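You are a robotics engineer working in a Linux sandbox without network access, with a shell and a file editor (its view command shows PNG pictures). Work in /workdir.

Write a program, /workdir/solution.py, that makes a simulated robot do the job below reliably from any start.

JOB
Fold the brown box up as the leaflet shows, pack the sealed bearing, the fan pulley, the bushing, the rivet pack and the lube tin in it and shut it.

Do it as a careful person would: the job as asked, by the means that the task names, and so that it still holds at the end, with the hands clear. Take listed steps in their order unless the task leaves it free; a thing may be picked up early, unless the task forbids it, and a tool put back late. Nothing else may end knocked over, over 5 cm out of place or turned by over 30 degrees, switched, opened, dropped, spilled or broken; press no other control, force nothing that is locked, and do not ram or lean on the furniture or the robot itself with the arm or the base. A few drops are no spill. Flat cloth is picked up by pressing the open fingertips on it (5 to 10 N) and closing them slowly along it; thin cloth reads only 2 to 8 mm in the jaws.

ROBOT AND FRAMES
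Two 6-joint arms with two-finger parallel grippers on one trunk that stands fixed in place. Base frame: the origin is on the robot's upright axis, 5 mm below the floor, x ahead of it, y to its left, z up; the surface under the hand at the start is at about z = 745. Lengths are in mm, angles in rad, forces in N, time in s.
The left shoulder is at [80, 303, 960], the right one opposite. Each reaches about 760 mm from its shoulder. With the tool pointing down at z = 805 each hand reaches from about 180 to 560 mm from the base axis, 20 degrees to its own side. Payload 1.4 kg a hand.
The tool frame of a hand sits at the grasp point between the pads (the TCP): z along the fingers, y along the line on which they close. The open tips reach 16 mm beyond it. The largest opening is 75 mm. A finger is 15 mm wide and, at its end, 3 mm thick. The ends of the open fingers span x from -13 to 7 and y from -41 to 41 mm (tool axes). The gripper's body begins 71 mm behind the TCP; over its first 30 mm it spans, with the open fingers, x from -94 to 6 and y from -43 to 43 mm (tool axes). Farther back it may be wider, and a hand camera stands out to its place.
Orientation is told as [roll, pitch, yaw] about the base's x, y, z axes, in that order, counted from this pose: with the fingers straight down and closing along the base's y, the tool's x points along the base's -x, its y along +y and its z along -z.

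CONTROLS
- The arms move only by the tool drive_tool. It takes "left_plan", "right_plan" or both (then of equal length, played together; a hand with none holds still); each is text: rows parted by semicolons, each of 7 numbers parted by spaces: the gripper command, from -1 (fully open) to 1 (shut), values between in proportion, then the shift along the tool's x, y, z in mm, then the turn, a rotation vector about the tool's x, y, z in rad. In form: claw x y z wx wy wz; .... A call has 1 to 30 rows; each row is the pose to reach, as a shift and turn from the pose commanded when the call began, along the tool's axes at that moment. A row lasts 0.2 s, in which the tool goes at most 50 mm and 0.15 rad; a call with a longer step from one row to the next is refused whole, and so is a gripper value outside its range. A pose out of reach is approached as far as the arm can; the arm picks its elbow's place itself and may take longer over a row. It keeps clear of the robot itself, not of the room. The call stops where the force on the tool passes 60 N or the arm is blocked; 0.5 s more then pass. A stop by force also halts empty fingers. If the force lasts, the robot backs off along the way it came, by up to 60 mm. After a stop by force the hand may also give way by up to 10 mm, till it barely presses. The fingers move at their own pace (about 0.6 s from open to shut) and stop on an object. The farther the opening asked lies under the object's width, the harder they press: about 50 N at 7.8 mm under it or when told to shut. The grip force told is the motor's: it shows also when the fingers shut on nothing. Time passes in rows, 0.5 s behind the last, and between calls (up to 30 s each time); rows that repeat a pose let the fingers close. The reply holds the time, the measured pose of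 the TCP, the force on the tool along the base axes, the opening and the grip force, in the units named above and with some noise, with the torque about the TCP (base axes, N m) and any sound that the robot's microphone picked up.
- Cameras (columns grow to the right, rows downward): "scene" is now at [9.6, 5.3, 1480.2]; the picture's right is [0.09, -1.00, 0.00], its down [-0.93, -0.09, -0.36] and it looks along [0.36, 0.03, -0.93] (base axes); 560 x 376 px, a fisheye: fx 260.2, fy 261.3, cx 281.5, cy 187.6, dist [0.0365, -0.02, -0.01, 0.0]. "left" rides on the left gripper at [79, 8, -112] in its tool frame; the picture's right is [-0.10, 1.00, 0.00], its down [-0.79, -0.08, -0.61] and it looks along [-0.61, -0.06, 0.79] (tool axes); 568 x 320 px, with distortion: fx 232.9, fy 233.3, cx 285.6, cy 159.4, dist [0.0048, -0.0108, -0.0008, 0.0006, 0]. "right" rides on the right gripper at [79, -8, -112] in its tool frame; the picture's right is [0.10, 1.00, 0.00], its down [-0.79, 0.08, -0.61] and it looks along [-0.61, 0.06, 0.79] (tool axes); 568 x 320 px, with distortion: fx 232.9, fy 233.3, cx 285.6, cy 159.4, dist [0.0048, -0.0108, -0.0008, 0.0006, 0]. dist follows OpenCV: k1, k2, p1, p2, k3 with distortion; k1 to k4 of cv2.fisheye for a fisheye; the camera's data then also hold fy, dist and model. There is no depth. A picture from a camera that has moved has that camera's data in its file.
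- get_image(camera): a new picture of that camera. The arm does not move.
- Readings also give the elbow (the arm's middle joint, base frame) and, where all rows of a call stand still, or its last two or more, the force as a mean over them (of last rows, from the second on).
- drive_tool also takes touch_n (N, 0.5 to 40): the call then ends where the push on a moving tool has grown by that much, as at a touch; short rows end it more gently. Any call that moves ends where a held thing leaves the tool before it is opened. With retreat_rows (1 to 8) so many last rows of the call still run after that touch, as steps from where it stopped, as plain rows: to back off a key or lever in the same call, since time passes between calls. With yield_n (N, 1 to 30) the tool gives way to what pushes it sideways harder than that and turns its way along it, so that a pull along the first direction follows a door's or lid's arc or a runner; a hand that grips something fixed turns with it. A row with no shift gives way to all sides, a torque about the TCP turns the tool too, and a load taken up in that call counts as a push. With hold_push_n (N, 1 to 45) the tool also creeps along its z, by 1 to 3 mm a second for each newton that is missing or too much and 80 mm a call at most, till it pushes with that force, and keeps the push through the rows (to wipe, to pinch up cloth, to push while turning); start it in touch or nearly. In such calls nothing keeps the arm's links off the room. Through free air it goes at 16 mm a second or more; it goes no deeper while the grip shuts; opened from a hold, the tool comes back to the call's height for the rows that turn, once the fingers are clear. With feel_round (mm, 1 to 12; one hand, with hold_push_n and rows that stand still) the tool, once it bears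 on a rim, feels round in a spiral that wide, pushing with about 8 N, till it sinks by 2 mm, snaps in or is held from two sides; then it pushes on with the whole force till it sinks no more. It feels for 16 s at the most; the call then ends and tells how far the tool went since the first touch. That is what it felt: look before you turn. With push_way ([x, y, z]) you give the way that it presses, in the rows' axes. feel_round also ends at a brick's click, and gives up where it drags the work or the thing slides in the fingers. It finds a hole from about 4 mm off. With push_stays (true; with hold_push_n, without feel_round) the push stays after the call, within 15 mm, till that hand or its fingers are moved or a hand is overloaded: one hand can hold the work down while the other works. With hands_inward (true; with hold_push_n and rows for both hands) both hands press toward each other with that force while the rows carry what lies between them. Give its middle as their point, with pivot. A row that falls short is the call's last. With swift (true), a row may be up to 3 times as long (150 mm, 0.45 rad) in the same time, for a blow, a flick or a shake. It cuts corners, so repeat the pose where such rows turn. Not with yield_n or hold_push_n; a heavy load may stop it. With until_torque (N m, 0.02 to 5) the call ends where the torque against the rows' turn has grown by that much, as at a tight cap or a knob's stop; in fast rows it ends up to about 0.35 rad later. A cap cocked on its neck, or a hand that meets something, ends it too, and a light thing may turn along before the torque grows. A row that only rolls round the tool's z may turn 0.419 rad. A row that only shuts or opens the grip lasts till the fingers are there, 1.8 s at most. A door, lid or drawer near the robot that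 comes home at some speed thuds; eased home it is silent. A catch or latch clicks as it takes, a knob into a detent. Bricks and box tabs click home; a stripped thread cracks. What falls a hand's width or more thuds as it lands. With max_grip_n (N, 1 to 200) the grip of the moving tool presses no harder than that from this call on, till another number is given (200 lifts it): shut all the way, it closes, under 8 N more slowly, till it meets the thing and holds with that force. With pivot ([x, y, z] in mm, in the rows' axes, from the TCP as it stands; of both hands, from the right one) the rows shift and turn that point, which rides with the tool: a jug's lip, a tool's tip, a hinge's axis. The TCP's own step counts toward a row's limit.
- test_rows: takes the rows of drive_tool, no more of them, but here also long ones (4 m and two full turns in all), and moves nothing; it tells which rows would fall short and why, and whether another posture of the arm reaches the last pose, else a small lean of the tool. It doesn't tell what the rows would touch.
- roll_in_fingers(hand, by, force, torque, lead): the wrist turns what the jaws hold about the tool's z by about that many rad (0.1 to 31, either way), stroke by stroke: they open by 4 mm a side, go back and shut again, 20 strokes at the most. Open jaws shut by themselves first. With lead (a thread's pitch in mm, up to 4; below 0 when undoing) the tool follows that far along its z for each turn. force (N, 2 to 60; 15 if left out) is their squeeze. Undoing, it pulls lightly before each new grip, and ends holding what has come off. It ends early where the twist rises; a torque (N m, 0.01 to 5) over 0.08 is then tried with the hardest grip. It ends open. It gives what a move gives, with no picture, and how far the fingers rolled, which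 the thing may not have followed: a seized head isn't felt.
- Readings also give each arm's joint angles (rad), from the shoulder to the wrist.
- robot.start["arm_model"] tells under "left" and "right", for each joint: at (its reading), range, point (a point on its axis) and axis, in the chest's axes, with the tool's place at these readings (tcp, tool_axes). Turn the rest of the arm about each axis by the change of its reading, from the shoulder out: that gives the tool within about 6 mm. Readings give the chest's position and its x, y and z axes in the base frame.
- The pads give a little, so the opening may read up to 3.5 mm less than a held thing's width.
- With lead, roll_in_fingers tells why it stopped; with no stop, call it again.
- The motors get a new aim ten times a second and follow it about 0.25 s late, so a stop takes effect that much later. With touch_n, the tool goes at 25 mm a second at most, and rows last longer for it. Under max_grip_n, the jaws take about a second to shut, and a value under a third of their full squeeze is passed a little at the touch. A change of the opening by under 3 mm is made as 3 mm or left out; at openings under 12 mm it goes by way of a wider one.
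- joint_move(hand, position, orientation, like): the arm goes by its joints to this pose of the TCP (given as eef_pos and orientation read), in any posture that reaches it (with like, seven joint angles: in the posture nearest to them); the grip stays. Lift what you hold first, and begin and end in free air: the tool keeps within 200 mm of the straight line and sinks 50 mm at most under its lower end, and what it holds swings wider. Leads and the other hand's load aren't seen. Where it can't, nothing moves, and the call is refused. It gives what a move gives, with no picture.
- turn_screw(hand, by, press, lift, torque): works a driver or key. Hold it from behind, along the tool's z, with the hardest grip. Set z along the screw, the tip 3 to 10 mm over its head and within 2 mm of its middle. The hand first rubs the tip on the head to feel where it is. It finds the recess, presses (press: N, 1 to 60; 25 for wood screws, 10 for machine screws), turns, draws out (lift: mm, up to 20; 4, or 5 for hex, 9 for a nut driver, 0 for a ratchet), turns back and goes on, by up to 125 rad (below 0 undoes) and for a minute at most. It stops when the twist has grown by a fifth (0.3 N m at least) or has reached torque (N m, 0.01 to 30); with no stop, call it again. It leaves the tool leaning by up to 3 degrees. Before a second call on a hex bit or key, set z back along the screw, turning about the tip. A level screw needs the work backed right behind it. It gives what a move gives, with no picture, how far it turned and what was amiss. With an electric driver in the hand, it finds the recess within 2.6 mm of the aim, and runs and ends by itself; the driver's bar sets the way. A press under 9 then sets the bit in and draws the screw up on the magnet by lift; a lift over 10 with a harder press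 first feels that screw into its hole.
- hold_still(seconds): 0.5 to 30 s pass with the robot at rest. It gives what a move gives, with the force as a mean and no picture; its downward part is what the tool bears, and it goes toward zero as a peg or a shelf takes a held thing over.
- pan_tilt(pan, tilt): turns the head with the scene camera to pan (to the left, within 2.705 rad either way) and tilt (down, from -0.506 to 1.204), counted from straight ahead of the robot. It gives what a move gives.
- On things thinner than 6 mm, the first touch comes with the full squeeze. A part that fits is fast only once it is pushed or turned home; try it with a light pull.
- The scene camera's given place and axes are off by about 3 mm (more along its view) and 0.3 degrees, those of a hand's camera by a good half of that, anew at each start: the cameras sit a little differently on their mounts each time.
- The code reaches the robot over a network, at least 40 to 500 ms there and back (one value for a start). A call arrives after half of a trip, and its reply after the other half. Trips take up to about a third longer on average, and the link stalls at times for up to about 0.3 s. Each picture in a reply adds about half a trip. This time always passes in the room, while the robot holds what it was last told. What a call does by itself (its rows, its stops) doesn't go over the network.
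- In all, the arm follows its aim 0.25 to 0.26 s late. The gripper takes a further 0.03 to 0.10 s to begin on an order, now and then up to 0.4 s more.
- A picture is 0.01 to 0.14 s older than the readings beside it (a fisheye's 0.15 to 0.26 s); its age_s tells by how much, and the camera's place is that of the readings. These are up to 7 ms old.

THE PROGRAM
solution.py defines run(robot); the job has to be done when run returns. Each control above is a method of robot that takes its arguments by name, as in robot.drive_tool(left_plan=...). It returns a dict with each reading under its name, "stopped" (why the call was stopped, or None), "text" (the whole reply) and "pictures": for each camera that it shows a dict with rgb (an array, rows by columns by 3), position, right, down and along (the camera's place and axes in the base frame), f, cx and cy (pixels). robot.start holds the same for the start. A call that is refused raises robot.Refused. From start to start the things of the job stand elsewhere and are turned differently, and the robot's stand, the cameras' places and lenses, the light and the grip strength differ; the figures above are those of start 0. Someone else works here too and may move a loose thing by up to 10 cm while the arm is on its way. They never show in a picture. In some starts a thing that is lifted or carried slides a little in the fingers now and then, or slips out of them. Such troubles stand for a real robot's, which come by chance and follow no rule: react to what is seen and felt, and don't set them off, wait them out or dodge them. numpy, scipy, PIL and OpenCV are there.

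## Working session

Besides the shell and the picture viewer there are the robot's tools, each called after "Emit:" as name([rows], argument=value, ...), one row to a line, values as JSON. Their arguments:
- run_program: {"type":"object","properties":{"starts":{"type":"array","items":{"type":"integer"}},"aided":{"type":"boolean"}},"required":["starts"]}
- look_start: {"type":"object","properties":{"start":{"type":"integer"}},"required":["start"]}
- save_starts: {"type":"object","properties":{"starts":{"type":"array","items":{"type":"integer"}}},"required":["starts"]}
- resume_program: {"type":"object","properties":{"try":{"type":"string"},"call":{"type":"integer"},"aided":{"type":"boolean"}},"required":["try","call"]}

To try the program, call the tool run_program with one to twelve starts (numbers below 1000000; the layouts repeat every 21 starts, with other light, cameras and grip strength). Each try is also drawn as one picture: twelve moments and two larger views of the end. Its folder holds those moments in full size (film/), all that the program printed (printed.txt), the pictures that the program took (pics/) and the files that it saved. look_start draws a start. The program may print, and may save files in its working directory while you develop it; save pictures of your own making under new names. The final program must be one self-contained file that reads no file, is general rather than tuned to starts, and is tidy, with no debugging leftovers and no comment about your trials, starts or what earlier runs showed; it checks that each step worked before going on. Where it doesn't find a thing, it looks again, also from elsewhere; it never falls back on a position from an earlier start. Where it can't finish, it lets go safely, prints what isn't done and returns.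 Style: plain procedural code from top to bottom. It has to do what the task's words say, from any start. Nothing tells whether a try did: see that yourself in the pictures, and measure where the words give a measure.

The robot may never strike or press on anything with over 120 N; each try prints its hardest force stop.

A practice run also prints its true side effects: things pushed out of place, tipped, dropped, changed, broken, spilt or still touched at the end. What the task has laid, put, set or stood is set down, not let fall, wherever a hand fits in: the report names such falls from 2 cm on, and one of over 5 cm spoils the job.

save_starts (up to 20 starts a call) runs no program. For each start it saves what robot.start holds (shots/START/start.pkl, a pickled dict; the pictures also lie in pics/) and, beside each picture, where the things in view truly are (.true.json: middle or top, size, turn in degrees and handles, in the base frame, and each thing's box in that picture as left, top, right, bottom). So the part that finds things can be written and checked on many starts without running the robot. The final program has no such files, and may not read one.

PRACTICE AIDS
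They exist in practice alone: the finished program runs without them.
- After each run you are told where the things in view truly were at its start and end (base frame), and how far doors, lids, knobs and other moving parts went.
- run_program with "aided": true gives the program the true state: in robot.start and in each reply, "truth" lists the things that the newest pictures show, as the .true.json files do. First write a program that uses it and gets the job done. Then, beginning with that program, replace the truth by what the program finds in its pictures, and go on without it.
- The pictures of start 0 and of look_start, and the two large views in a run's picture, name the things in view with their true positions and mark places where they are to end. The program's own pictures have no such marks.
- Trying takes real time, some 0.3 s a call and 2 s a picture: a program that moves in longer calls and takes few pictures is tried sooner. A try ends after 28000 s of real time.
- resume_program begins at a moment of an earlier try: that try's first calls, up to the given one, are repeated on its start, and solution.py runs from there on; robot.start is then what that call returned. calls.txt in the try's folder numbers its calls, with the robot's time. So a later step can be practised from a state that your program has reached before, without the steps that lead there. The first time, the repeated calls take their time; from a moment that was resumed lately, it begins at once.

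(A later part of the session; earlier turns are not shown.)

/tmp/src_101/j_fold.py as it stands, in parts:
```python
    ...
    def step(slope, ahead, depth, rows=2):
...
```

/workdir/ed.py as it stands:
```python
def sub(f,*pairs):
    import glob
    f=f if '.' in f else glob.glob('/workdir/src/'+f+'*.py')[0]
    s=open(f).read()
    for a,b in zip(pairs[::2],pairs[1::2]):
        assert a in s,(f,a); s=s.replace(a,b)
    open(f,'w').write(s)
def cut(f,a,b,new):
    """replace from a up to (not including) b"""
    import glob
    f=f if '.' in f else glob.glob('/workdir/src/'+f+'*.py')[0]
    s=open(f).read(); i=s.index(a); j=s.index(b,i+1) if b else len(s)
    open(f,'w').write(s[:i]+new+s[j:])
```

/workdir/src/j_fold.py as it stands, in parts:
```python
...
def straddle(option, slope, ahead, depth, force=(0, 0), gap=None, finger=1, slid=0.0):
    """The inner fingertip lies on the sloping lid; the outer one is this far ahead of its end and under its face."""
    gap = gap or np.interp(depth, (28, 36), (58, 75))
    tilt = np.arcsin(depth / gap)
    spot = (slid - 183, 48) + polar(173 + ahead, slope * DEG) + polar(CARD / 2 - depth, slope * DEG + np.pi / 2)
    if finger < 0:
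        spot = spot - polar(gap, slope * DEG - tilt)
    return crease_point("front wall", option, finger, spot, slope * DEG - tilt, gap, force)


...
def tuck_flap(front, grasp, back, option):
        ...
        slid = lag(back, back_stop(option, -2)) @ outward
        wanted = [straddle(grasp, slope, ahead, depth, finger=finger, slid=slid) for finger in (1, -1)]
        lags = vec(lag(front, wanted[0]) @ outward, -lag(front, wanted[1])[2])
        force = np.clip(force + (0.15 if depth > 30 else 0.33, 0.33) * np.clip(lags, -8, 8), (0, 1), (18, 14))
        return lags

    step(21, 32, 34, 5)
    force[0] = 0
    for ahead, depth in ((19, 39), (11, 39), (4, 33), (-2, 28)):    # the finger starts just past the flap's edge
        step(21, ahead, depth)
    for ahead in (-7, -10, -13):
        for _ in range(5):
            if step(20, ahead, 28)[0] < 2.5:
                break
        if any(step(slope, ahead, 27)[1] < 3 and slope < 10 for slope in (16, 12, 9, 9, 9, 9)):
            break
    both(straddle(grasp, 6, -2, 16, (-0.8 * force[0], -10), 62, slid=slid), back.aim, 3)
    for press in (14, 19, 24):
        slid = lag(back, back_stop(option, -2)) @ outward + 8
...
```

```bash
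cd /workdir && sed -n '188,204p;237,251p;341,484p' runs/101_start94/log.txt | cut -c1-230
```

```text
## 817 pack the bushing t1705
pack bushing r [132.7 -489.5 749.1 5.5 0.1] [448.5 -196.1 752.1 2.1 0.1]
carry 88.48197244287326
see bushing 0.79 [0. 1.5] 38.0 err [2. 0.]
CUT row 3 (row 3: the arm would meet the robot's body; short by 3.0 mm and 0.0 rad)
above [0.7 1.3 -14.2]
CUT row 1 (row 1: the arm would meet the robot's body; short by 18.0 mm and 0.035 rad)
CUT row 1 (row 1: the arm would meet the robot's body; short by 22.0 mm and 0.035 rad)
 at tip -299,-289,40 F -1,0,1 Fl=55 I=99 Lid=10 box=(447,-201,749,-2,0)
see bushing 0.36 [16.5 18. ] 35.0 err [18. 18.]
miss [17.5 18.8 -0. ]
CUT row 1 (row 1: the arm would meet the robot's body; short by 41.0 mm and 0.052 rad)
CUT row 1 (row 1: the arm would meet the robot's body; short by 46.0 mm and 0.035 rad)
CUT row 1 (row 1: the arm would meet the robot's body; short by 26.0 mm and 0.017 rad)
width 0.0
TROUBLE the jaws did not get the bushing
L840 0.88 Rbe93 Fl53 Lw101
## 886 pack the bushing t1821
pack bushing r [133.7 -488. 749.1 5.2 -0.2] [452.8 -202.3 752.1 3.7 -0.2]
carry 88.62452006529725
see bushing 0.76 [0. -1.] 38.0 err [3. -1.]
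CUT row 3 (row 3: the arm would meet the robot's body; short by 6.0 mm and 0.017 rad)
above [0.2 -0.7 -16.4]
CUT row 1 (row 1: the arm would meet the robot's body; short by 23.0 mm and 0.052 rad)
 at tip -301,-290,0 F -2,1,10 
see bushing 0.70 [1.5 1.5] 38.0 err [4. 0.]
miss [1.1 -3.8 -0. ]
width 39.1
L899 0.87 err2,0,2,0
 put tip 9,-4,2 F -1,1,4 B=42 F=90
L906 0.89 @453,-201,-2
see bushing 0.45 [2.5 0. ] 38.0 err [4. -5.]
## 1086 shut the lid t2275
plan shut [0. -1. 0.2] [0. -1. -0.4]
L1091 0.86 err-1,-6,2,0
L1095 0.89 B92 Lid61 @435,-227,-22
 [0. 2.] f -102,90 -32,99 F -2,0 | b -0,103,47 F 6,0 | slid 11 B90 Fl55 Lid68
 [0. 1.5] f -98,82 -25,94 F -0,2 | b 1,104,45 F 3,0 | slid 12 B90 Fl55 Lid69
 [0.3 1.3] f -98,81 -24,93 F -3,2 | b -1,104,45 F 4,0 | slid 9 B88 Fl54 Lid71
 [1.5 1.6] f -84,94 -14,105 F -8,8 | b 1,108,45 F 2,1 | slid 9 B84 Fl66 Lid70
 [2.5 4.2] f -64,104 -5,118 F -10,16 | b 0,108,46 F 9,3 | slid 6 B83 Fl89 Lid64
 [0.4 6.9] f -66,100 -7,115 F -10,17 | b 0,108,45 F 9,3 | slid 0 B83 Fl88 Lid65
 [0.3 9.5] f -70,90 -12,109 F -10,20 | b 0,107,45 F 5,9 | slid -7 B84 Fl88 Lid68
 [0.6 12.2] f -74,76 -18,99 F -13,19 | b 1,107,46 F 8,8 | slid -15 B85 Fl87 Lid72
 [2. 14.] f -76,66 -21,92 F -15,20 | b 1,107,46 F 11,-0 | slid -24 B85 Fl87 Lid75
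 [3.6 14. ] f -75,66 -21,93 F -19,19 | b -0,106,47 F 17,5 | slid -29 B85 Fl88 Lid75
 [5.1 14. ] f -75,67 -20,93 F -22,21 | b 0,106,46 F 14,10 | slid -29 B85 Fl88 Lid75
 [6.3 14. ] f -75,67 -21,93 F -22,22 | b 1,106,47 F 14,3 | slid -33 B85 Fl88 Lid75
CUT stopped in row 2 (right hand): the held thing left the tool; the commanded pose is now the measured one
 [7.8 14. ] f -42,72 14,89 F -3,3 | b 1,103,46 F 2,2 | slid -21 B90 Fl137 Lid64
 [5.2 14. ] f -43,70 12,88 F -6,9 | b -0,101,46 F 5,1 | slid -11 B90 Fl137 Lid64
 [2.5 14. ] f -45,60 9,82 F -2,8 | b 0,102,46 F 3,-2 | slid -1 B90 Fl136 Lid68
 [0. 14.] f -46,53 8,77 F 2,8 | b 5,108,53 F 2,0 | slid 6 B90 Fl136 Lid71
 [0. 14.] f -46,53 7,77 F 2,8 | b 2,110,44 F -0,2 | slid 6 B90 Fl136 Lid72
 [0. 14.] f -45,52 9,77 F 1,7 | b -3,111,42 F -2,-2 | slid 6 B90 Fl136 Lid72
 [0. 14.] f -46,53 8,77 F 1,6 | b 4,108,49 F -3,-0 | slid 6 B90 Fl136 Lid71
 [0. 14.] f -37,73 19,90 F 1,6 | b -5,111,39 F 4,-1 | slid 6 B84 Fl136 Lid69
 [0. 14.] f -41,68 15,87 F 0,10 | b 3,111,46 F -4,-1 | slid 6 B84 Fl136 Lid71
 [0. 14.] f -42,59 13,81 F 0,10 | b -1,112,48 F -0,-1 | slid 6 B85 Fl136 Lid74
 [0. 14.] f -43,52 10,77 F -0,10 | b 5,109,53 F 4,1 | slid 6 B86 Fl136 Lid77
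 [0. 14.] f -42,52 12,76 F 1,8 | b 3,110,51 F 3,1 | slid 6 B86 Fl136 Lid77
 [0. 14.] f -42,52 12,77 F 0,8 | b 3,110,51 F 3,1 | slid 6 B86 Fl136 Lid77
 [0. 14.] f -42,52 12,77 F 1,9 | b 2,110,44 F -1,1 | slid 6 B86 Fl136 Lid77
 [0. 14.] f -45,63 15,82 F -1,8 | b 1,109,50 F 3,0 | slid 5 B85 Fl132 Lid74
 [0. 14.] f -60,72 15,79 F -5,20 | b -0,107,47 F 1,-1 | slid 4 B85 Fl119 Lid75
 [0. 14.] f -61,72 14,78 F -3,23 | b -0,105,49 F 4,4 | slid 4 B85 Fl118 Lid75
 [0. 14.] f -61,68 13,76 F -3,26 | b -5,106,41 F 6,1 | slid 4 B86 Fl118 Lid76
 [0. 14.] f -61,65 13,73 F -3,26 | b -2,108,49 F -3,-0 | slid 4 B86 Fl118 Lid76
 [0. 14.] f -60,72 15,78 F -1,14 | b -3,108,51 F 3,-0 | slid 4 B85 Fl119 Lid75
 [0. 14.] f -61,113 11,107 F 0,-1 | b 0,135,54 F 1,0 | slid 34 B84 Fl96 Lid62
L1143 0.89 B38(48) Lid55(44) Fl82 @434,-262,-18
## 1143 shut the lid t2370
slide [475. -140. -3.]
choose slide the box r ['left side',1.0,0.0,-60.0,1.0,0.5] -0.11
L1155 0.89 @472,-141,-5
plan shut [0. -1. 0.3] [-20. -1.6 -0.4]
L1164 0.90 B82 Lid73
 [0. 2.] f -99,88 -29,98 F 1,0 | b -1,102,46 F 5,-0 | slid 12 B90 Fl80 Lid68
 [0. 1.] f -99,81 -25,95 F -0,1 | b -1,102,46 F 4,1 | slid 12 B90 Fl80 Lid69
 [0.1 1. ] f -92,80 -18,93 F -0,1 | b -1,103,46 F 3,-0 | slid 12 B89 Fl80 Lid69
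 [0.3 1.4] f -83,82 -15,92 F -2,2 | b -0,103,46 F 3,1 | slid 12 B89 Fl80 Lid70
 [0.6 1.5] f -77,83 -19,91 F -3,1 | b -1,103,46 F 4,0 | slid 12 B89 Fl89 Lid71
 [1.5 1. ] f -71,79 -14,88 F -3,2 | b -1,103,46 F 4,1 | slid 12 B88 Fl101 Lid72
 [1.9 1. ] f -70,69 -13,81 F -2,2 | b -1,103,46 F -2,-0 | slid 12 B88 Fl105 Lid76
 [1.5 1. ] f -72,58 -16,74 F -0,2 | b -3,104,45 F -2,-1 | slid 12 B88 Fl104 Lid80
 [1.5 1.1] f -72,48 -17,67 F -1,3 | b -2,105,45 F 2,-1 | slid 12 B87 Fl104 Lid83
 [1.7 1. ] f -74,41 -14,52 F -2,4 | b -1,105,45 F 2,-2 | slid 11 B87 Fl100 Lid91
 [1.7 1. ] f -73,44 -1,47 F -4,10 | b 2,106,45 F 9,5 | slid 16 B87 Fl97 Lid93
 [1.7 1. ] f -78,53 -4,45 F 1,13 | b 2,101,47 F 6,2 | slid 29 B90 Fl95 Lid92
 [1.7 1. ] f -77,55 -3,46 F 2,-0 | b 4,103,45 F 4,1 | slid 33 B90 Fl89 Lid92
 [1.7 1. ] f -70,109 4,101 F 1,-2 | b 5,108,47 F -0,-3 | slid 36 B84 Fl81 Lid67
L1190 0.92 B51 Lid57 Fl76(80) @471,-174,-1 err-1,-1,2,0
## 1190 shut the lid t2460
plan shut [0. -1. 0.2] [0. -1. -0.4]
L1199 0.91 Lbe93(89) B85 Lid72
 [0. 2.] f -98,88 -28,98 F 0,0 | b 3,101,47 F 5,1 | slid 13 B85 Fl80 Lid73
 [0. 1.] f -99,82 -25,96 F 0,2 | b 4,101,46 F 5,0 | slid 13 B85 Fl80 Lid73
 [0. 1.2] f -93,80 -19,93 F 1,1 | b 4,101,46 F 4,0 | slid 13 B85 Fl80 Lid74
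 [0.1 1.5] f -85,80 -17,90 F -1,-1 | b 4,101,46 F 5,1 | slid 13 B85 Fl80 Lid74
 [0.3 1. ] f -78,84 -20,91 F -1,-2 | b 3,101,45 F -2,-2 | slid 13 B85 Fl88 Lid75
 [1. 1.] f -78,78 -21,86 F -2,2 | b 2,100,45 F -3,0 | slid 12 B86 Fl91 Lid76
 [2.8 1. ] f -69,79 -12,89 F -3,0 | b 4,100,45 F -2,0 | slid 11 B85 Fl112 Lid76
 [1.7 1. ] f -73,71 -16,83 F -1,1 | b 3,100,45 F 0,-1 | slid 10 B86 Fl106 Lid78
 [1.2 1.7] f -76,57 -20,73 F -1,1 | b 3,99,45 F -2,-1 | slid 10 B86 Fl102 Lid82
 [1.1 1.5] f -77,48 -22,67 F -1,2 | b 2,99,45 F -2,-1 | slid 10 B87 Fl101 Lid85
 [1.4 1.2] f -80,44 -20,55 F -2,4 | b 2,99,45 F -3,-2 | slid 9 B87 Fl95 Lid90
 [1.4 1.2] f -81,52 -7,45 F -1,12 | b 3,96,47 F 6,1 | slid 25 B88 Fl87 Lid94
 [1.4 1.2] f -83,54 -9,45 F -1,6 | b 4,96,46 F 7,0 | slid 30 B90 Fl89 Lid92
 [1.4 1.2] f -75,59 -0,51 F -0,-2 | b 5,97,47 F -2,-1 | slid 37 B88 Fl89 Lid91
 [1.4 1.2] f -69,106 6,99 F -1,-1 | b 5,99,46 F -4,0 | slid 40 B86 Fl80 Lid74
L1226 0.87 B50 Lid61(56) Fl8(80) @476,-217,2
## 1226 shut the lid t2529
plan shut [0. -1. 0.2] [0. -1. -0.4]
L1235 0.82 B87 Lid70(73)
 [0. 2.] f -95,89 -26,99 F 1,-0 | b 1,100,44 F 7,-0 | slid 14 B85 Fl80 Lid72
 [0. 1.4] f -100,83 -26,97 F 1,2 | b 9,103,55 F -2,-1 | slid 14 B85 Fl80 Lid73
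 [0.3 1.9] f -89,78 -15,92 F -0,2 | b -9,109,38 F -5,0 | slid 14 B85 Fl80 Lid74
 [1. 1.7] f -79,79 -11,88 F -1,0 | b -0,102,46 F 1,-3 | slid 12 B85 Fl91 Lid74
 [0.4 1. ] f -73,80 -16,88 F 1,-1 | b -0,103,46 F 5,1 | slid 13 B85 Fl101 Lid75
 [0. 1.] f -76,78 -19,86 F -1,2 | b -1,103,46 F 5,-1 | slid 12 B85 Fl99 Lid76
 [1.9 1. ] f -72,77 -14,86 F -2,0 | b 0,100,45 F 7,1 | slid 11 B85 Fl107 Lid76
 [1.6 1. ] f -76,73 -19,85 F -1,2 | b -4,102,41 F -5,-2 | slid 8 B86 Fl100 Lid77
 [2.8 2.5] f -74,56 -18,72 F -2,2 | b -4,101,42 F 2,-1 | slid 8 B86 Fl108 Lid82
 [2.6 2.1] f -74,48 -19,67 F -2,1 | b -4,100,42 F -3,0 | slid 7 B87 Fl110 Lid85
 [2. 2.] f -78,40 -18,53 F -4,5 | b -5,99,42 F -2,0 | slid 5 B87 Fl104 Lid91
 [2. 2.] f -75,43 -4,50 F -6,17 | b -4,101,36 F 5,8 | slid 5 B87 Fl102 Lid92
 [2. 2.] f -75,43 -3,50 F -7,20 | b -4,103,36 F 2,-1 | slid 5 B87 Fl102 Lid92
 [2. 2.] f -75,44 -3,51 F -7,22 | b -4,102,36 F 2,2 | slid 5 B87 Fl102 Lid92
 [2. 2.] f -75,44 -3,51 F -6,21 | b -4,104,36 F -3,0 | slid 3 B87 Fl102 Lid92
 [2. 2.] f -72,49 1,50 F -1,2 | b -4,106,31 F -3,-1 | slid 7 B87 Fl103 Lid92
 [2. 2.] f -75,110 -0,103 F -0,-1 | b -2,113,44 F -0,-1 | slid 26 B84 Fl82 Lid67
L1264 0.91 B50 Lid58 Fl80 @481,-244,3
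## 1264 shut the lid t2602
slide [425. -220. -3.]
choose slide the box r ['left side',1.0,0.0,-60.0,1.0,0.3] 0.63
L1276 0.90 @426,-218,-3
plan shut [0. -1. 0.2] [0. -1. -0.4]
L1285 0.90 B86 Lid72
 [0. 2.] f -99,89 -29,99 F -0,1 | b -2,101,46 F 5,0 | slid 10 B85 Fl80 Lid73
 [0. 1.4] f -99,82 -25,95 F 0,2 | b 3,104,45 F 4,0 | slid 10 B85 Fl80 Lid74
 [0.4 1.4] f -86,78 -12,92 F -1,2 | b 1,101,45 F 5,0 | slid 11 B85 Fl82 Lid73
 [0. 1.4] f -81,81 -13,90 F -1,-1 | b 7,106,49 F -2,-2 | slid 11 B85 Fl84 Lid74
 [0.4 1.1] f -75,84 -18,91 F -2,-1 | b 2,101,46 F 7,1 | slid 10 B85 Fl94 Lid74
 [0.3 1. ] f -76,81 -19,89 F -1,3 | b 6,102,46 F -3,-0 | slid 9 B85 Fl94 Lid75
 [2.2 1.2] f -69,79 -12,88 F -3,2 | b 5,101,46 F -0,1 | slid 9 B85 Fl111 Lid75
 [1.4 1. ] f -73,70 -16,82 F -1,2 | b 5,100,46 F -2,0 | slid 10 B86 Fl108 Lid78
 [1. 1.2] f -77,58 -21,73 F -1,2 | b 4,101,45 F -4,-1 | slid 9 B86 Fl101 Lid82
 [2. 1.2] f -78,49 -23,68 F -0,2 | b 3,100,45 F -3,-1 | slid 6 B87 Fl101 Lid84
 [2.6 1.3] f -80,46 -19,57 F -3,2 | b 5,100,45 F -2,-2 | slid 4 B87 Fl100 Lid89
 [2.6 1.3] f -85,52 -11,45 F -0,14 | b 1,96,46 F 8,2 | slid 16 B90 Fl91 Lid92
 [2.6 1.3] f -86,54 -12,45 F 1,10 | b 2,97,45 F 6,2 | slid 21 B90 Fl90 Lid92
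 [2.6 1.3] f -84,55 -10,47 F 0,-1 | b 8,102,45 F -1,1 | slid 21 B88 Fl86 Lid93
 [2.6 1.3] f -74,108 0,100 F -0,-2 | b 10,101,45 F -4,0 | slid 30 B84 Fl81 Lid69
L1312 0.93 B56(52) Lid53(56) Fl83(80) @425,-247,2
## 1312 shut the lid t2694
plan shut [0. -1. 0.2] [0. -1. -0.4]
L1321 0.93 B87 Lid71
 [0. 2.] f -98,90 -28,99 F 1,1 | b 1,102,44 F 7,1 | slid 14 B85 Fl80 Lid72
 [0. 1.6] f -98,82 -25,96 F 0,2 | b 5,107,45 F -1,-1 | slid 14 B85 Fl80 Lid73
 [0.8 1.9] f -84,77 -10,91 F -2,1 | b -3,102,45 F -3,-1 | slid 14 B85 Fl86 Lid73
 [0. 1.4] f -81,79 -13,89 F -1,0 | b 2,112,43 F -4,-0 | slid 14 B85 Fl88 Lid74
 [1.2 1. ] f -70,84 -12,90 F -3,0 | b 4,101,55 F 6,-2 | slid 15 B85 Fl108 Lid74
 [0. 1.] f -77,79 -19,87 F -0,2 | b -0,104,48 F -5,-1 | slid 15 B85 Fl96 Lid76
 [2.6 1. ] f -69,79 -11,89 F -2,1 | b -1,101,49 F 1,1 | slid 11 B85 Fl112 Lid75
 [1.4 1. ] f -76,70 -19,83 F -1,3 | b -3,102,41 F 2,1 | slid 9 B86 Fl100 Lid78
 [2.5 1.6] f -74,57 -18,73 F -1,1 | b -1,100,51 F 6,-0 | slid 9 B86 Fl107 Lid82
 [2.1 1.4] f -74,49 -19,67 F -2,1 | b 3,100,43 F 2,-0 | slid 10 B88 Fl109 Lid83
 [1.6 1.4] f -78,39 -17,52 F -5,4 | b -2,99,51 F 9,-1 | slid 7 B87 Fl104 Lid91
 [1.6 1.4] f -75,45 -4,51 F -8,19 | b 1,101,45 F 9,4 | slid 11 B87 Fl102 Lid92
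 [1.6 1.4] f -75,44 -3,50 F -4,20 | b 1,101,45 F 13,4 | slid 11 B87 Fl101 Lid92
 [1.6 1.4] f -75,45 -3,51 F -8,23 | b 1,101,46 F 13,5 | slid 11 B87 Fl101 Lid92
 [1.6 1.4] f -76,45 -4,50 F -5,23 | b 0,102,44 F -3,2 | slid 10 B87 Fl101 Lid92
 [1.6 1.4] f -75,47 -2,50 F -2,8 | b 1,103,41 F -2,0 | slid 10 B87 Fl101 Lid92
 [1.6 1.4] f -57,65 18,59 F -0,-4 | b -8,127,12 F 0,1 | slid 49 B87 Fl108 Lid92
L1350 0.94 B53 Lid56 Fl77(80) @433,-293,3
## 1350 end t2767
```

```bash
cd /workdir; cat t20.py; ./py t20.py 101 2>&1 | cut -c1-260 | head; ./py t20.py 100 2>&1 | cut -c1-260 | head -14
```

```text
import sys,glob,re
for d in sorted(sum([glob.glob(f'runs/{a}*') for a in sys.argv[1:]],[])):
    try: t=open(d+'/log.txt').read()
    except: continue
    if not t: t=open(d+'/printed.txt').read()
    if 'plan shut' not in t: continue
    s=t.split('plan shut')[1]
    v=[tuple(map(int,m)) for m in re.findall(r'slid -?\d+ B(\d+) Fl(\d+) Lid(\d+)',s)]
    if not v: continue
    pre=re.findall(r'pinch.*want 1[01]\d.*Fl=(\d+)',t)
    print(d[5:],'pre',pre,'Fl',' '.join(str(x[1]) for x in v[:14]),'end',v[-1], 'n',t.count('plan shut'))
101_start75 pre ['102'] Fl 59 59 59 73 97 99 108 100 99 96 88 89 86 85 end (88, 85, 94) n 1
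101_start76 pre ['95'] Fl 55 55 53 64 108 105 104 104 104 97 89 89 89 85 end (88, 85, 95) n 1
101_start81 pre ['98'] Fl 55 55 53 65 91 91 88 88 86 86 87 87 128 130 end (88, 87, 92) n 1
101_start82 pre ['99'] Fl 54 54 53 65 117 115 114 114 114 104 88 89 86 86 end (88, 86, 94) n 1
101_start83 pre ['101'] Fl 59 59 58 71 92 92 92 91 110 107 89 89 88 87 end (90, 87, 93) n 1
101_start94 pre ['96'] Fl 55 55 54 66 89 88 88 87 87 88 88 88 137 137 end (84, 96, 62) n 6
100_start74 pre ['101'] Fl 59 59 59 76 88 107 112 114 115 107 89 89 89 88 end (90, 88, 92) n 1
100_start76 pre ['90'] Fl 64 64 64 64 64 64 64 59 end (82, 59, 26) n 6
100_start78 pre ['102'] Fl 59 58 58 70 97 98 96 94 94 96 88 89 87 87 end (89, 87, 93) n 1
100_start79 pre ['95'] Fl 53 53 53 63 113 110 109 106 103 95 88 88 88 88 end (90, 88, 93) n 1
100_start81 pre ['92'] Fl 64 64 64 64 64 64 64 64 51 end (86, 51, 24) n 6
```

```bash
cd /workdir && for r in 101_start81 101_start76 100_start80; do echo == $r; sed -n '/shut the lid t/,$p' runs/$r/log.txt | cut -c1-140 | head -24; done
```

```text
== 101_start81
## 838 shut the lid t1699
plan shut [0. -1. 0.2] [0. -1. -0.4]
L847 0.80 B87(91) Lid64
 [0. 2.] f -119,89 -48,97 F -3,0 | b 1,101,48 F 4,3 | slid -1 B90 Fl55 Lid71
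 [0. 1.] f -103,82 -30,95 F -1,3 | b 1,101,48 F 6,2 | slid -1 B91 Fl55 Lid70
 [0.5 1. ] f -103,80 -29,92 F -8,4 | b 1,101,48 F 6,2 | slid -1 B90 Fl53 Lid70
 [1.7 1. ] f -91,95 -21,105 F -10,8 | b 1,102,48 F 10,3 | slid -1 B89 Fl65 Lid65
 [2.8 3.6] f -64,107 -6,120 F -11,15 | b 2,108,48 F 12,5 | slid -1 B82 Fl91 Lid64
 [0.9 6.3] f -64,107 -6,120 F -16,19 | b 1,108,47 F 8,3 | slid -1 B82 Fl91 Lid64
 [0.4 8.9] f -70,97 -12,113 F -11,20 | b 1,108,48 F 7,3 | slid -1 B83 Fl88 Lid67
 [0.9 11.6] f -74,83 -17,103 F -15,22 | b 2,107,48 F 8,5 | slid -1 B84 Fl88 Lid70
 [2.2 14. ] f -78,70 -21,93 F -19,24 | b 1,106,48 F 8,4 | slid -2 B85 Fl86 Lid74
 [4.5 14. ] f -78,69 -22,93 F -23,25 | b 2,106,48 F 8,6 | slid -3 B85 Fl86 Lid74
 [6.5 14. ] f -78,70 -21,93 F -27,28 | b 2,105,48 F 11,4 | slid -3 B85 Fl87 Lid74
 [8.4 14. ] f -78,70 -21,94 F -28,27 | b 3,105,48 F 16,10 | slid -3 B85 Fl87 Lid74
CUT stopped in row 2 (right hand): the held thing left the tool; the commanded pose is now the measured one
 [10.1 14. ] f -48,84 8,98 F -0,2 | b 1,105,47 F 2,1 | slid 0 B86 Fl128 Lid65
 [7.4 14. ] f -52,67 3,83 F -8,9 | b 2,106,47 F 7,3 | slid 0 B85 Fl130 Lid75
 [4.8 14. ] f -55,55 -0,75 F -7,10 | b 2,104,47 F 6,1 | slid 0 B86 Fl129 Lid79
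 [2.2 14. ] f -56,47 -2,70 F -2,9 | b 1,105,48 F 2,-2 | slid 0 B86 Fl129 Lid82
 [0. 14.] f -54,47 -0,71 F -3,9 | b 1,106,47 F 0,-1 | slid 0 B86 Fl129 Lid82
 [0. 14.] f -54,47 -0,71 F -2,8 | b 1,105,47 F -0,0 | slid 0 B86 Fl128 Lid82
 [0. 14.] f -54,47 -0,71 F -3,9 | b 0,105,47 F 1,-1 | slid 0 B86 Fl128 Lid82
 [0. 14.] f -51,72 6,86 F -7,10 | b 0,106,47 F 0,-0 | slid 0 B85 Fl128 Lid74
== 101_start76
## 923 shut the lid t1832
plan shut [0. -1. 0.2] [0. -1. -0.4]
L928 0.91 err-2,-1,-1,0
L932 0.77 B90 Lid66 err-2,3,-1,0
 [0. 2.] f -113,90 -43,100 F -3,-0 | b 3,100,49 F 4,2 | slid 0 B90 Fl55 Lid70
 [0. 1.7] f -104,82 -30,95 F -1,2 | b 3,100,50 F 2,1 | slid 0 B91 Fl55 Lid69
 [0.4 1.7] f -104,81 -30,93 F -8,5 | b 3,100,50 F 5,1 | slid 0 B90 Fl53 Lid70
 [1.6 2. ] f -93,96 -23,106 F -10,8 | b 3,102,49 F 10,9 | slid 0 B88 Fl64 Lid66
CUT stopped in row 2 (right hand): the held thing left the tool; the commanded pose is now the measured one
 [2.8 4.6] f -71,89 -13,97 F -1,1 | b 4,101,49 F 1,-0 | slid 1 B90 Fl108 Lid66
CUT stopped in row 1 (right hand): the held thing left the tool; the commanded pose is now the measured one
 [0.9 6.1] f -74,77 -17,86 F -1,4 | b 4,101,48 F 0,-1 | slid 1 B90 Fl105 Lid71
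 [1.6 5.2] f -77,66 -19,77 F 0,2 | b 3,101,47 F 0,0 | slid 1 B90 Fl104 Lid76
 [2.5 3.8] f -78,54 -21,69 F -1,-1 | b 2,102,47 F 1,1 | slid 1 B90 Fl104 Lid81
 [3.5 2.4] f -77,46 -21,64 F -2,0 | b 1,102,46 F 1,2 | slid 1 B89 Fl104 Lid84
 [4.3 1.2] f -78,45 -17,56 F -6,4 | b 1,104,46 F 3,-0 | slid 1 B87 Fl97 Lid90
 [4.3 1.2] f -77,50 -3,50 F -5,10 | b 1,106,41 F 2,1 | slid 1 B87 Fl89 Lid93
 [4.3 1.2] f -86,52 -11,46 F 1,15 | b 1,100,46 F 2,-1 | slid 1 B90 Fl89 Lid92
 [4.3 1.2] f -86,52 -11,46 F 2,12 | b -2,107,45 F -1,-1 | slid 2 B90 Fl89 Lid92
 [4.3 1.2] f -97,59 -22,51 F 0,-2 | b -2,105,45 F 1,-1 | slid 2 B88 Fl85 Lid95
 [4.3 1.2] f -96,107 -22,99 F 0,-2 | b -1,108,45 F -1,-1 | slid 2 B88 Fl85 Lid95
L964 0.95 Lid92(95) Fl55(85) err3,6,-1,0
## 964 end t1909
== 100_start80
## 1013 shut the lid t2272
slide [400. -180. -3.]
choose slide the box r ['left side',0.0,1.0,0.2] 0.99
L1025 0.94 @406,-178,-5
plan shut [0. -1. 0.2] [0. -1.6 -0.2]
CUT stopped in row 4 (left hand): the force on the tool passed its limit at 76 N (the readings are from after the stop); the commanded pose 
TROUBLE a move was cut short: stopped in row 4 (left hand): the force on the tool passed its limit at 76 N (the readings are from after the 
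L1044 0.94 B1 Fl55(58) Lw96 @408,-163,-6
## 1044 shut the lid t2328
plan shut [0. -1. 0.2] [0. -1.6 -0.2]
L1054 0.91 B90 Lid72 err3,2,0,1
 [0. 2.] f -108,87 -38,97 F 1,0 | b -8,100,42 F 9,4 | slid 3 B91 Fl58 Lid69
 [0. 1.] f -104,80 -30,93 F -1,3 | b -7,99,42 F -0,1 | slid 3 B91 Fl58 Lid69
 [0.2 1. ] f -104,80 -31,92 F -4,3 | b -8,99,42 F -0,2 | slid 3 B91 Fl57 Lid70
 [1.4 1. ] f -91,89 -22,101 F -8,8 | b -7,105,41 F 8,2 | slid 3 B84 Fl68 Lid71
CUT stopped in row 2 (right hand): the held thing left the tool; the commanded pose is now the measured one
 [2.6 3.6] f -73,90 -16,99 F -2,1 | b -6,100,42 F 2,1 | slid 3 B90 Fl104 Lid65
 [1.2 5.7] f -76,77 -19,85 F -1,4 | b -5,101,42 F -3,-0 | slid 3 B88 Fl101 Lid74
 [2.6 4.5] f -76,77 -19,86 F -3,1 | b -3,102,48 F 4,-3 | slid 3 B87 Fl100 Lid74
 [4. 3.5] f -75,77 -18,86 F -4,1 | b -3,102,48 F 0,3 | slid 3 B87 Fl101 Lid74
 [5.5 2.6] f -68,79 -11,89 F -5,0 | b -3,102,48 F 2,2 | slid 3 B87 Fl117 Lid74
 [4.5 2.5] f -74,68 -17,80 F -4,2 | b -3,100,48 F 0,2 | slid 3 B90 Fl114 Lid74
 [4.1 2.1] f -77,57 -21,73 F -3,2 | b -3,100,47 F 7,3 | slid 3 B90 Fl109 Lid78
 [4.4 2.1] f -78,48 -23,66 F -4,2 | b -3,100,48 F -1,2 | slid 3 B90 Fl109 Lid81
```

```bash
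cd /workdir && cat > /tmp/e.py <<'E'
from ed import *
sub('j_fold','np.interp(depth, (28, 36), (58, 75))','np.interp(depth, (28, 33), (58, 75))',
'''    for ahead, depth in ((19, 39), (11, 39), (4, 33), (-2, 28)):    # the finger starts just past the flap's edge
        step(21, ahead, depth)
''','''    # The pad takes the flap's edge round its arc, and slides up onto its face only when it is steep enough to slip.
    for ahead, depth in ((19, 39), (12, 42.5), (5, 45), (-3, 45), (-4, 33), (-3, 28)):
        step(21, ahead, depth)
''')
E
./py /tmp/e.py; cat exp_from.py; ls runs/101_start94/*.pkl | tail -8
```

```text
import dev,os
from dev import *
RUN,CK='095_start66',1042
def run(rb):
    restore(rb,RUN,CK)
    for f in (fold_tray,fold_front,fold_lid,pack_parts,shut_box)[3*world.tray_ready:]: f()
    checkpoint('end')
runs/101_start94/ck_930.pkl
runs/101_start94/ck_938.pkl
runs/101_start94/ck_946.pkl
runs/101_start94/ck_954.pkl
runs/101_start94/ck_963.pkl
runs/101_start94/ck_987.pkl
runs/101_start94/ck_996.pkl
runs/101_start94/log.pkl
```

```bash
cd /workdir && cat src/d_room.py; sed -n 1,200p src/h_carry.py
```

```text
# ---------------------------------------------------------------- clearance

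# Balls that cover a finger (y counted from its pad) and the rest of a hand, in the tool frame.
FINGER_BALLS = vec((1, 2, 11, 5), (1, 5, -8, 6), (-20, 5, -10, 6), (-2, 9, -32, 9), (-22, 9, -32, 9),
                   (-44, 9, -35, 9), (-6, 17, -60, 13), (-44, 17, -60, 13), (-80, 17, -66, 13))
HAND_BALLS = vec(*[(x, y, -89, 20) for x in (-13, -44, -75) for y in (-24, 24)],
                 (-44, 0, -122, 35), (12, 0, -125, 18), (48, 0, -125, 14), (88, 0, -120, 26))
LINK_BALLS = [(5, 5, 0, 38), (4, 4, 0, 38), (3, 4, 0.5, 40), (3, 3, 0, 42), (2, 3, 0.75, 48), (2, 3, 0.5, 55),
              (2, 3, 0.25, 55), (2, 2, 0, 55), (1, 2, 0.6, 50)]
FINGER_COUNT = 2 * len(FINGER_BALLS)
BALL_RADII = np.r_[FINGER_BALLS[:, 3], FINGER_BALLS[:, 3], HAND_BALLS[:, 3], vec(*LINK_BALLS)[:, 3]]
# The robot keeps its two arms' commanded poses about this far apart; it does not count the cameras.
GUARD_RADII = BALL_RADII + np.r_[np.full(FINGER_COUNT + 8, 8), -80, -80, 10, 0, 0, 10, 25, 30, 30, 25, 10]


def block(centre, half, R=np.eye(3), pad=0.0):
    return np.r_[centre, half, pad, R.ravel()]


PLINTH = block((0, 0, 820), (160, 410, 73))
BODY_BLOCKS = [block((0, 0, 700), (160, 422, 193), pad=8), block((0, 0, 1200), (60, 70, 400), pad=20)]


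def arm_balls(arm, q, gap, cal=None):
    p, R, points = true_chain(arm, q, cal)
    finger = FINGER_BALLS[:, :3] + EY * (gap + 0 * q[..., 0])[..., None, None] / 2
    hand = np.concatenate([finger, finger * [1, -1, 1], 0 * finger[..., :1, :] + HAND_BALLS[:, :3]], -2)
    links = np.stack([points[..., a, :] * (1 - t) + points[..., b, :] * t for a, b, t, _ in LINK_BALLS], -2)
    return np.concatenate([hand @ inverse(R) + p[..., None, :], links], -2)


def card_blocks(but=()):
    blocks = []
    for name, (shift, R) in panel_frames(world.x).items():
        outline = world.x[SIZE] * PANELS[name].outline
        low, high = outline.min(0), outline.max(0)
        if name not in but:
            blocks.append(block(shift + R @ (low + high) / 2, (high - low + CARD * EZ) / 2, R))
    return blocks


def flat_panels():
    return [name for name, (_, R) in panel_frames(world.x).items() if R[2, 2] > 0.99]


def table_height():
    return world.x[BOX][2] - CARD / 2


def table_block():
    return block((0, 0, table_height() - 200), (2000, 2000, 200))


def off_table(points):
    """How far these points are beyond the table's edge; negative if they are over the table."""
    return (np.abs((points - world.table[:3]) @ world.table[7:].reshape(3, 3)) - world.table[3:6])[..., :2].max(-1)


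def part_blocks(*but):
    """Blocks for the parts; a round one takes three."""
    return [block(part.centre, part.size / 2 * shape, turn(EZ, part.yaw + angle * DEG))
            for part in world.parts.values() if part.name not in but
            for shape, angle in ([(1, 0)] if part.size[0] > part.size[1] else
                                 product([(0.93, 0.53, 1)], (0, 60, 120)))]


def fixed_blocks():
    return BODY_BLOCKS + world.leaflet + world.walls


def other(arm):
    return world.arms[arm is world.arms[0]]


def arm_blocks(arm, q=None, margin=15):
    balls = arm_balls(arm, true_joints(arm) if q is None else q, arm.gap)
    return [block(centre, (0, 0, 0), pad=radius + margin) for centre, radius in zip(balls, BALL_RADII)]


def guard_blocks(arm, q, gap, force):
    balls = arm_balls(arm, q + joint_loads(arm, q, force)[1] / STIFFNESS, gap)
    return [block(centre, (0, 0, 0), pad=radius) for centre, radius in zip(balls, GUARD_RADII)]


def distance(points, blocks):
    """How far each point is from the nearest block."""
    nearest = np.full(points.shape[:-1], 1e4)
    for item in blocks:
        over = np.abs((points - item[:3]) @ item[7:].reshape(3, 3)) - item[3:6]
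        outside = np.maximum(over, 0)
        depth = np.minimum(np.maximum(np.maximum(over[..., 0], over[..., 1]), over[..., 2]), 0)
        nearest = np.minimum(nearest, np.sqrt(np.einsum("...i,...i", outside, outside)) + depth - item[6])
    return nearest


def clearance(arm, q, gap, blocks, touched=()):
    """The least room around an arm. Its fingers may meet the touched blocks."""
    balls = arm_balls(arm, q, gap)
    as_read = arm_balls(arm, q - world.x[arm.cal][ZERO], gap, 0 * CAL_MEAN)
    room = np.minimum(distance(balls, blocks), distance(as_read, BODY_BLOCKS))
    room[..., FINGER_COUNT:] = np.minimum(room[..., FINGER_COUNT:],
                                          distance(balls[..., FINGER_COUNT:, :], touched))
    return (room - BALL_RADII).min(-1)


def joint_margin(arm, q):
    """The least angle left to a joint's stop; 150 mm of spare reach count as one rad."""
    read = q - world.x[arm.cal][ZERO]
    low = np.maximum(arm.limits[:, 0], [-2, -2, 0, -2, 0.15, -3])
    high = np.minimum(arm.limits[:, 1], [2, 3, 3, 2, np.pi - 0.15, 3])
    bend = q[..., 2] - FOREARM_BEND
    spare = (UPPER_ARM + FOREARM) * bend * np.abs(bend) / 8
    return np.minimum(np.minimum(read - low, high - read).min(-1), spare / 150)


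def stack(paths):
    """Paths of equal length as arrays of positions, axes, gaps and forces."""
    return [np.array([[point[k] for point in path] for path in paths], float) for k in range(4)]


def joint_ease(arm, q):
    """From 1 up, these paths keep well off the joints' stops; under 0, they are unusable."""
    jumps = np.abs(np.diff(q, axis=-2)).max((-1, -2), initial=0) > 2.2
    return np.where(jumps, -1, (joint_margin(arm, q).min(-1) - 0.05) / 0.2)


def rate(arm, keys, costs, blocks, touched, guarded, keep=60):
    """Rate stacked key poses by their room at the joints and around the arm; under 0 is unusable."""
    p, R, gap, force = keys
    q = true_joints_for(arm, p, R)
    ease = joint_ease(arm, q)
    rating = np.full(ease.shape, -1.0)
    order = np.argsort(costs - np.minimum(ease, 1), kind="stable")
    order = order[ease[order] > 0]
    for first in range(0, len(order), keep):
        some = order[first:first + keep]
        if rating.max() >= min(ease[some[0]], 1) - costs[some[0]] + 2:
            break
        push = joint_loads(arm, q[some], force[some])[1]
        aim = q[some] + push / STIFFNESS
        worst = np.minimum.reduce([
            np.interp(strain(arm, q[some], push).max(-1), (1, 1.22, 1.55, 2), (1, 0.12, 0, -1)),
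            ease[some], (joint_margin(arm, aim).min(-1) - 0.04) / 0.15,
            (clearance(arm, q[some], gap[some], blocks, touched).min(-1) - 2) / 20,
            clearance(arm, aim, gap[some], BODY_BLOCKS).min(-1) / 10,
            np.where(force[some, :, 2] < -10, -off_table(p[some]) / 30 - 1.2, 1).min(-1)])
        apart = (distance(arm_balls(arm, aim, gap[some]), guarded) - GUARD_RADII).min((-1, -2))
        merit = np.minimum(worst, 1) + np.minimum(apart / 40 - 1, 0) - costs[some]
        rating[some] = np.where(worst > 0, np.maximum(merit + 2, 0.01), -1)
    return rating


def ranked(options, keys_of, cost_of, arms=None, blocks=(), touched=None, guarded=(), count=1):
    """Each arm's best (rating, arm, option) for a motion whose key poses depend on the option."""
    keys, costs = stack([keys_of(*option) for option in options]), vec(*[cost_of(*o) for o in options])
    touched = (card_blocks() if touched is None else touched) + [table_block()]
    found = []
    for arm in arms or world.arms:
        rating = rate(arm, keys, costs, fixed_blocks() + list(blocks), touched, guarded)
        found += [(rating[k], arm, options[k]) for k in np.argsort(-rating)[:count] if rating[k] > 0]
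    return sorted(found, key=lambda item: -item[0])


def choose(what, *arguments, **options):
    found = ranked(*arguments, **options)
    if not found:
        raise Failed("no arm has room to " + what)
    log("choose", what, found[0][1].hand[0], [v if isinstance(v, str) else round(float(v), 1) for v in found[0][2]], round(found[0][0] - 2, 2))  # DEV
    return found[0][1:]


# ---------------------------------------------------------------- carrying parts

PAD = vec(-4, 0, 7)             # the middle of what the pads hold of a low part
GRASP_PITCHES = vec(-33, -22, -10, 5, 15, 25, 34, 42) * DEG
HEADINGS = np.arange(0, 360, 15) * DEG
FREE_INSIDE = vec(-83, -64), vec(83, 82)        # what the lid's wings and flap leave free of the box
CORNER_SPOTS = vec((-44, 52), (44, 52), (-44, -34), (44, -34))


def fingertip(y=0.0, pitch=1.0):
    """The lowest point of a finger whose pad is at this y, in the tool frame."""
    return vec(1 + 6 * np.clip(pitch / 0.1, -1, 1), y, 16)


def base_of(part):
    return part.centre - part.size[2] / 2 * EZ


def grasp_point(option, gap, lift=0.0):
    """The fingertips are just over the ground on either side of a part whose base is at the option's place."""
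    *base, heading, pitch = option
    R = hand_axes(blend(EX, EY, heading), pitch)
    return place(base + (1 + lift + R[2] @ (PAD - fingertip(0, pitch))) * EZ, R, PAD, gap)


def grasp_task(spots, pitch, gap):
    """Reaching down to one of these (base, heading, cost) spots."""
    costs = {(*base, heading, pitch): cost + abs(pitch - 0.3) / 2 for base, heading, cost in spots}
    return list(costs), lambda *option: [grasp_point(option, gap, lift) for lift in (65, 0)], \
        lambda *option: costs[option]


def pick_spots(part):
    headings = part.yaw + vec(90, 270) * DEG if part.size[0] > part.size[1] else HEADINGS
    return [(base_of(part), heading, 0) for heading in headings]


def pick_gap(part):
    return min(part.size[1] + (12 if in_box(part.centre) else 32), 75.0)


def in_box(point):
    origin, R = box_pose()
    return (np.abs((point - origin) @ R)[:2] < (100, 90)).all()


def low_route(arm, part, corners):
    """A carried part's path by these points, no higher than it has to be, and the height of that."""
    knots = np.array([true_joints_for(arm, *point[:2]) for point in corners])
    blocks, lifts = everything_but(arm, part.name), vec(20, 42, 68, 100, 150, 200, 260)
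    if joint_margin(arm, knots).min() < 0.04 or any(clearance(arm, knots[1:-1], part.size[1], BODY_BLOCKS) < 6):
        return np.inf, None
    p, R = true_chain(arm, joint_line(knots, 0.05))[:2]
    points = p * [1, 1, 0] + (corners[-1][0][2] + lifts[:, None, None]) * EZ
    q = true_joints_for(arm, points, R)
    underside = (points + R @ PAD - 9 * EZ)[..., None, :] + (part.size[0] / 2 + 4) * blend(EX, EY, HEADINGS[::2])
    blocked = (clearance(arm, q, part.size[1], blocks) < 4) | (distance(underside, blocks).min(-1) < 13)
    levels = (blocked * np.arange(1, len(lifts) + 1)[:, None]).max(0)
    levels = (levels * (norm(p - p[:, None]) < 30)).max(1)
    levels = np.minimum(np.maximum.accumulate(levels), np.maximum.accumulate(levels[::-1])[::-1])
    if levels.max() == len(lifts) or joint_margin(arm, q[levels, range(len(p))]).min() < 0:
        return np.inf, None
    path = [(*pose, *corners[-1][2:]) for pose in zip(points[levels, range(len(p))], R)]
    return lifts[levels.max()], [shifted(corners[0], (path[0][0] - corners[0][0]) * EZ)] + path


def carrying_route(arm, part, pick, put):
    """The straight route, or one that passes between the raised lid and the robot if that is lower."""
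    start, goal = grasp_point(pick, 0.0), grasp_point(put, 0.0)
    best, near_side = low_route(arm, part, [start, goal]), world.front_arm.side
    for lane, x, heading in product(([80], [160], [240, 70], [300, 50]), (165, 185), HEADINGS[::2]):
        if best[0] <= 100 or not world.tray_ready:
            break
        corners = [grasp_point((*box_point(near_side * x, y, 40), heading, 0.0), 0.0) for y in lane]
        if all(clearance(arm, true_joints_for(arm, *point[:2]), part.size[1], card_blocks()) > 8 for point in corners):
            best = min(best, low_route(arm, part, [start, *corners, goal]), key=lambda route: route[0])
    return best


def plan_transfer(part, spots):
    """The best arm, pick option and put option for taking a part to one of these spots, or None."""
    plans, blocks = [], part_blocks(part.name) + card_blocks(flat_panels())
    for wall in world.walls:                    # the hands keep within the table's ends, unless a part lies there
        wall[6] += min(distance(part.centre, [wall]) - 130, 0)
    for pitch in GRASP_PITCHES if spots else ():
        for first, arm, pick in ranked(*grasp_task(pick_spots(part), pitch, pick_gap(part)), blocks=blocks):
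            for second, _, put in ranked(*grasp_task(spots, pitch, part.size[1] + 2), [arm], blocks):
                plans.append((min(first, second) + 0.2 * (first + second), arm, pick, put))
    best, best_value = None, -np.inf
    for rating, arm, pick, put in sorted(plans, key=lambda plan: -plan[0]):
        if rating > best_value:
            height, path = carrying_route(arm, part, pick, put)
            if rating - max(height - 70, 0) / 200 > best_value:
                best, best_value = (arm, pick, put, path), rating - max(height - 70, 0) / 200
    return best


def outline_of(part, yaw):
    """Level steps from a part's middle to its rim."""
    rim = blend(EX, EY, np.arange(8) * np.pi / 4)
    return (rim.round() if part.size[0] > part.size[1] else rim) * part.size / 2 @ turn(EZ, -yaw)


def rim_distance(part, heading):
    if part.size[0] == part.size[1]:
        return part.size[0] / 2
    return 0.5 / (np.abs(blend(EX, EY, heading - part.yaw)) / part.size).max()


def room_inside(points):
    """How far a part's outline keeps within the free space of the box."""
    origin, R = box_pose()
    local = ((points - origin) @ R)[..., :2]
    return np.minimum(local - FREE_INSIDE[0], FREE_INSIDE[1] - local).min((-1, -2))


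def spots_in_box(part):
    """The bushing belongs in the middle and the other parts round it."""
    homes = CORNER_SPOTS.mean(0, keepdims=True) if part.name == "bushing" else CORNER_SPOTS
    others, spots = part_blocks(part.name), []
    for home, offset in product(homes, vec(*product((-6, 0, 6), repeat=2))):
        base = box_point(*(home + offset), CARD / 2)
        outlines = base + 5 * EZ + outline_of(part, HEADINGS + np.pi / 2)
        rooms = np.minimum(room_inside(outlines), distance(outlines, others).min(-1) - 3)
        spots += [(base, heading, norm(offset) / 60 + max(5 - room, 0) / 20)
                  for heading, room in zip(HEADINGS, rooms) if room > 0]
    return spots


def nearest_arm(part):
    return min(world.arms, key=lambda arm: norm(part.centre - arm.shoulder))


def awkwardness(arm, points):
    """How far these points are from the distance at which an arm works best."""
    return np.abs(norm((points - arm.shoulder)[..., :2]) - 425)


def spots_on_table(part, cost_of, avoid=()):
    """The best free places on the table that the arm nearest to a part gets to."""
    bases = level_grid(vec(450, 0, table_height()), vec(330, 750), 25).reshape(-1, 3)
    awkward = awkwardness(nearest_arm(part), bases)
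    cards = [block(point * [1, 1, 0] + table_height() * EZ, (0, 0, 0))
             for point in card_points(world.x, SLAB_POINTS[::4], SLAB_PANEL[::4])]
    room = distance(bases, cards + card_blocks() + part_blocks(part.name) + fixed_blocks() + list(avoid))
    costs = cost_of(bases) + np.maximum(100 - room, 0) / 100 + np.maximum(awkward - 80, 0) / 200
    costs[(room < 55) | (awkward > 200) | (off_table(bases) > -60) | (distance(bases, world.walls) < 90)] = np.inf
    spots = []
    while len(spots) < 400 and np.isfinite(costs.min()):
        spots += [(bases[costs.argmin()], heading, costs.min()) for heading in HEADINGS[::2]]
        costs[norm(bases - spots[-1][0]) < 40] = np.inf
    return [(base, heading, cost - spots[0][2]) for base, heading, cost in spots]


def look_for(arm, part, reach):
    """Find a part anew in a hand's view; returns None if it is not within reach of its place."""
    found = find_part(take_view(arm), part.name, base_of(part), reach,
                      CARD_COLOUR if in_box(part.centre) else TABLE_COLOUR, places_but(part.name))
    log("see", part.name, "%.2f" % found.score, (found.centre - part.centre)[:2], found.size[1].round(), part_error(found))  # DEV
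    return found if found.score > (0.33 if reach < 30 else 0.42) else None


def confirm(arm, part, if_unseen=None):
    """The part as a hand above it sees it, provided that it still lies about where it was."""
    found = look_for(arm, part, 25) or look_for(arm, part, 130) or if_unseen
    if not found:
        world.mistakes.append(world.parts.pop(part.name))
        raise Failed("the %s is not where it was seen" % part.name)
    found.yaw = part.yaw + wrap(2 * (found.yaw - part.yaw)) / 2 * (part.size[0] > part.size[1])
    world.parts[part.name] = found
    if norm(found.centre - part.centre) > 15 or abs(found.yaw - part.yaw) > 20 * DEG:
        raise Failed("the %s has moved" % part.name)
    return found


def touch_down(arm, option, gap, press):
    p, R, _, force = grasp_point(option, gap)
    move(arm, grasp_point(option, gap, 5), step=9, free=not arm.load)
    move(arm, (p, R, gap, force - np.r_[press * EZ, 0, 0, 0]), step=2, hold=1)


def pick_up(arm, part, pick):
    """Set the fingertips down round a part, centre them by a last look and shut them; returns the opening."""
    gap = pick_gap(part)
    travel(arm, grasp_point(pick, gap, 65))
    yaw, part = part.yaw, confirm(arm, part)
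    posture = pick[3] + part.yaw - yaw, pick[4]
    above = grasp_point((*base_of(part), *posture), gap, part.size[2] + 10)
    for _ in range(3):
        move(arm, above, step=10, hold=1, free=True)
        log("above", lag(arm, above))  # DEV
        if norm(lag(arm, above)[:2]) < 5:
            break
    touch_down(arm, (*base_of(part), *posture), gap, 4)
    show(arm, "at", fingertip(0, pick[4]))  # DEV
    seen = SimpleNamespace(**vars(part))
    seen.centre = part.centre + (tool_point(arm, fingertip(0, pick[4])) - base_of(part)) * EZ
    miss = ((look_for(arm, seen, 20) or seen).centre - tool_point(arm, PAD)) * [1, 1, 0]
    log("miss", miss)  # DEV
    if norm(miss) > 6:
```

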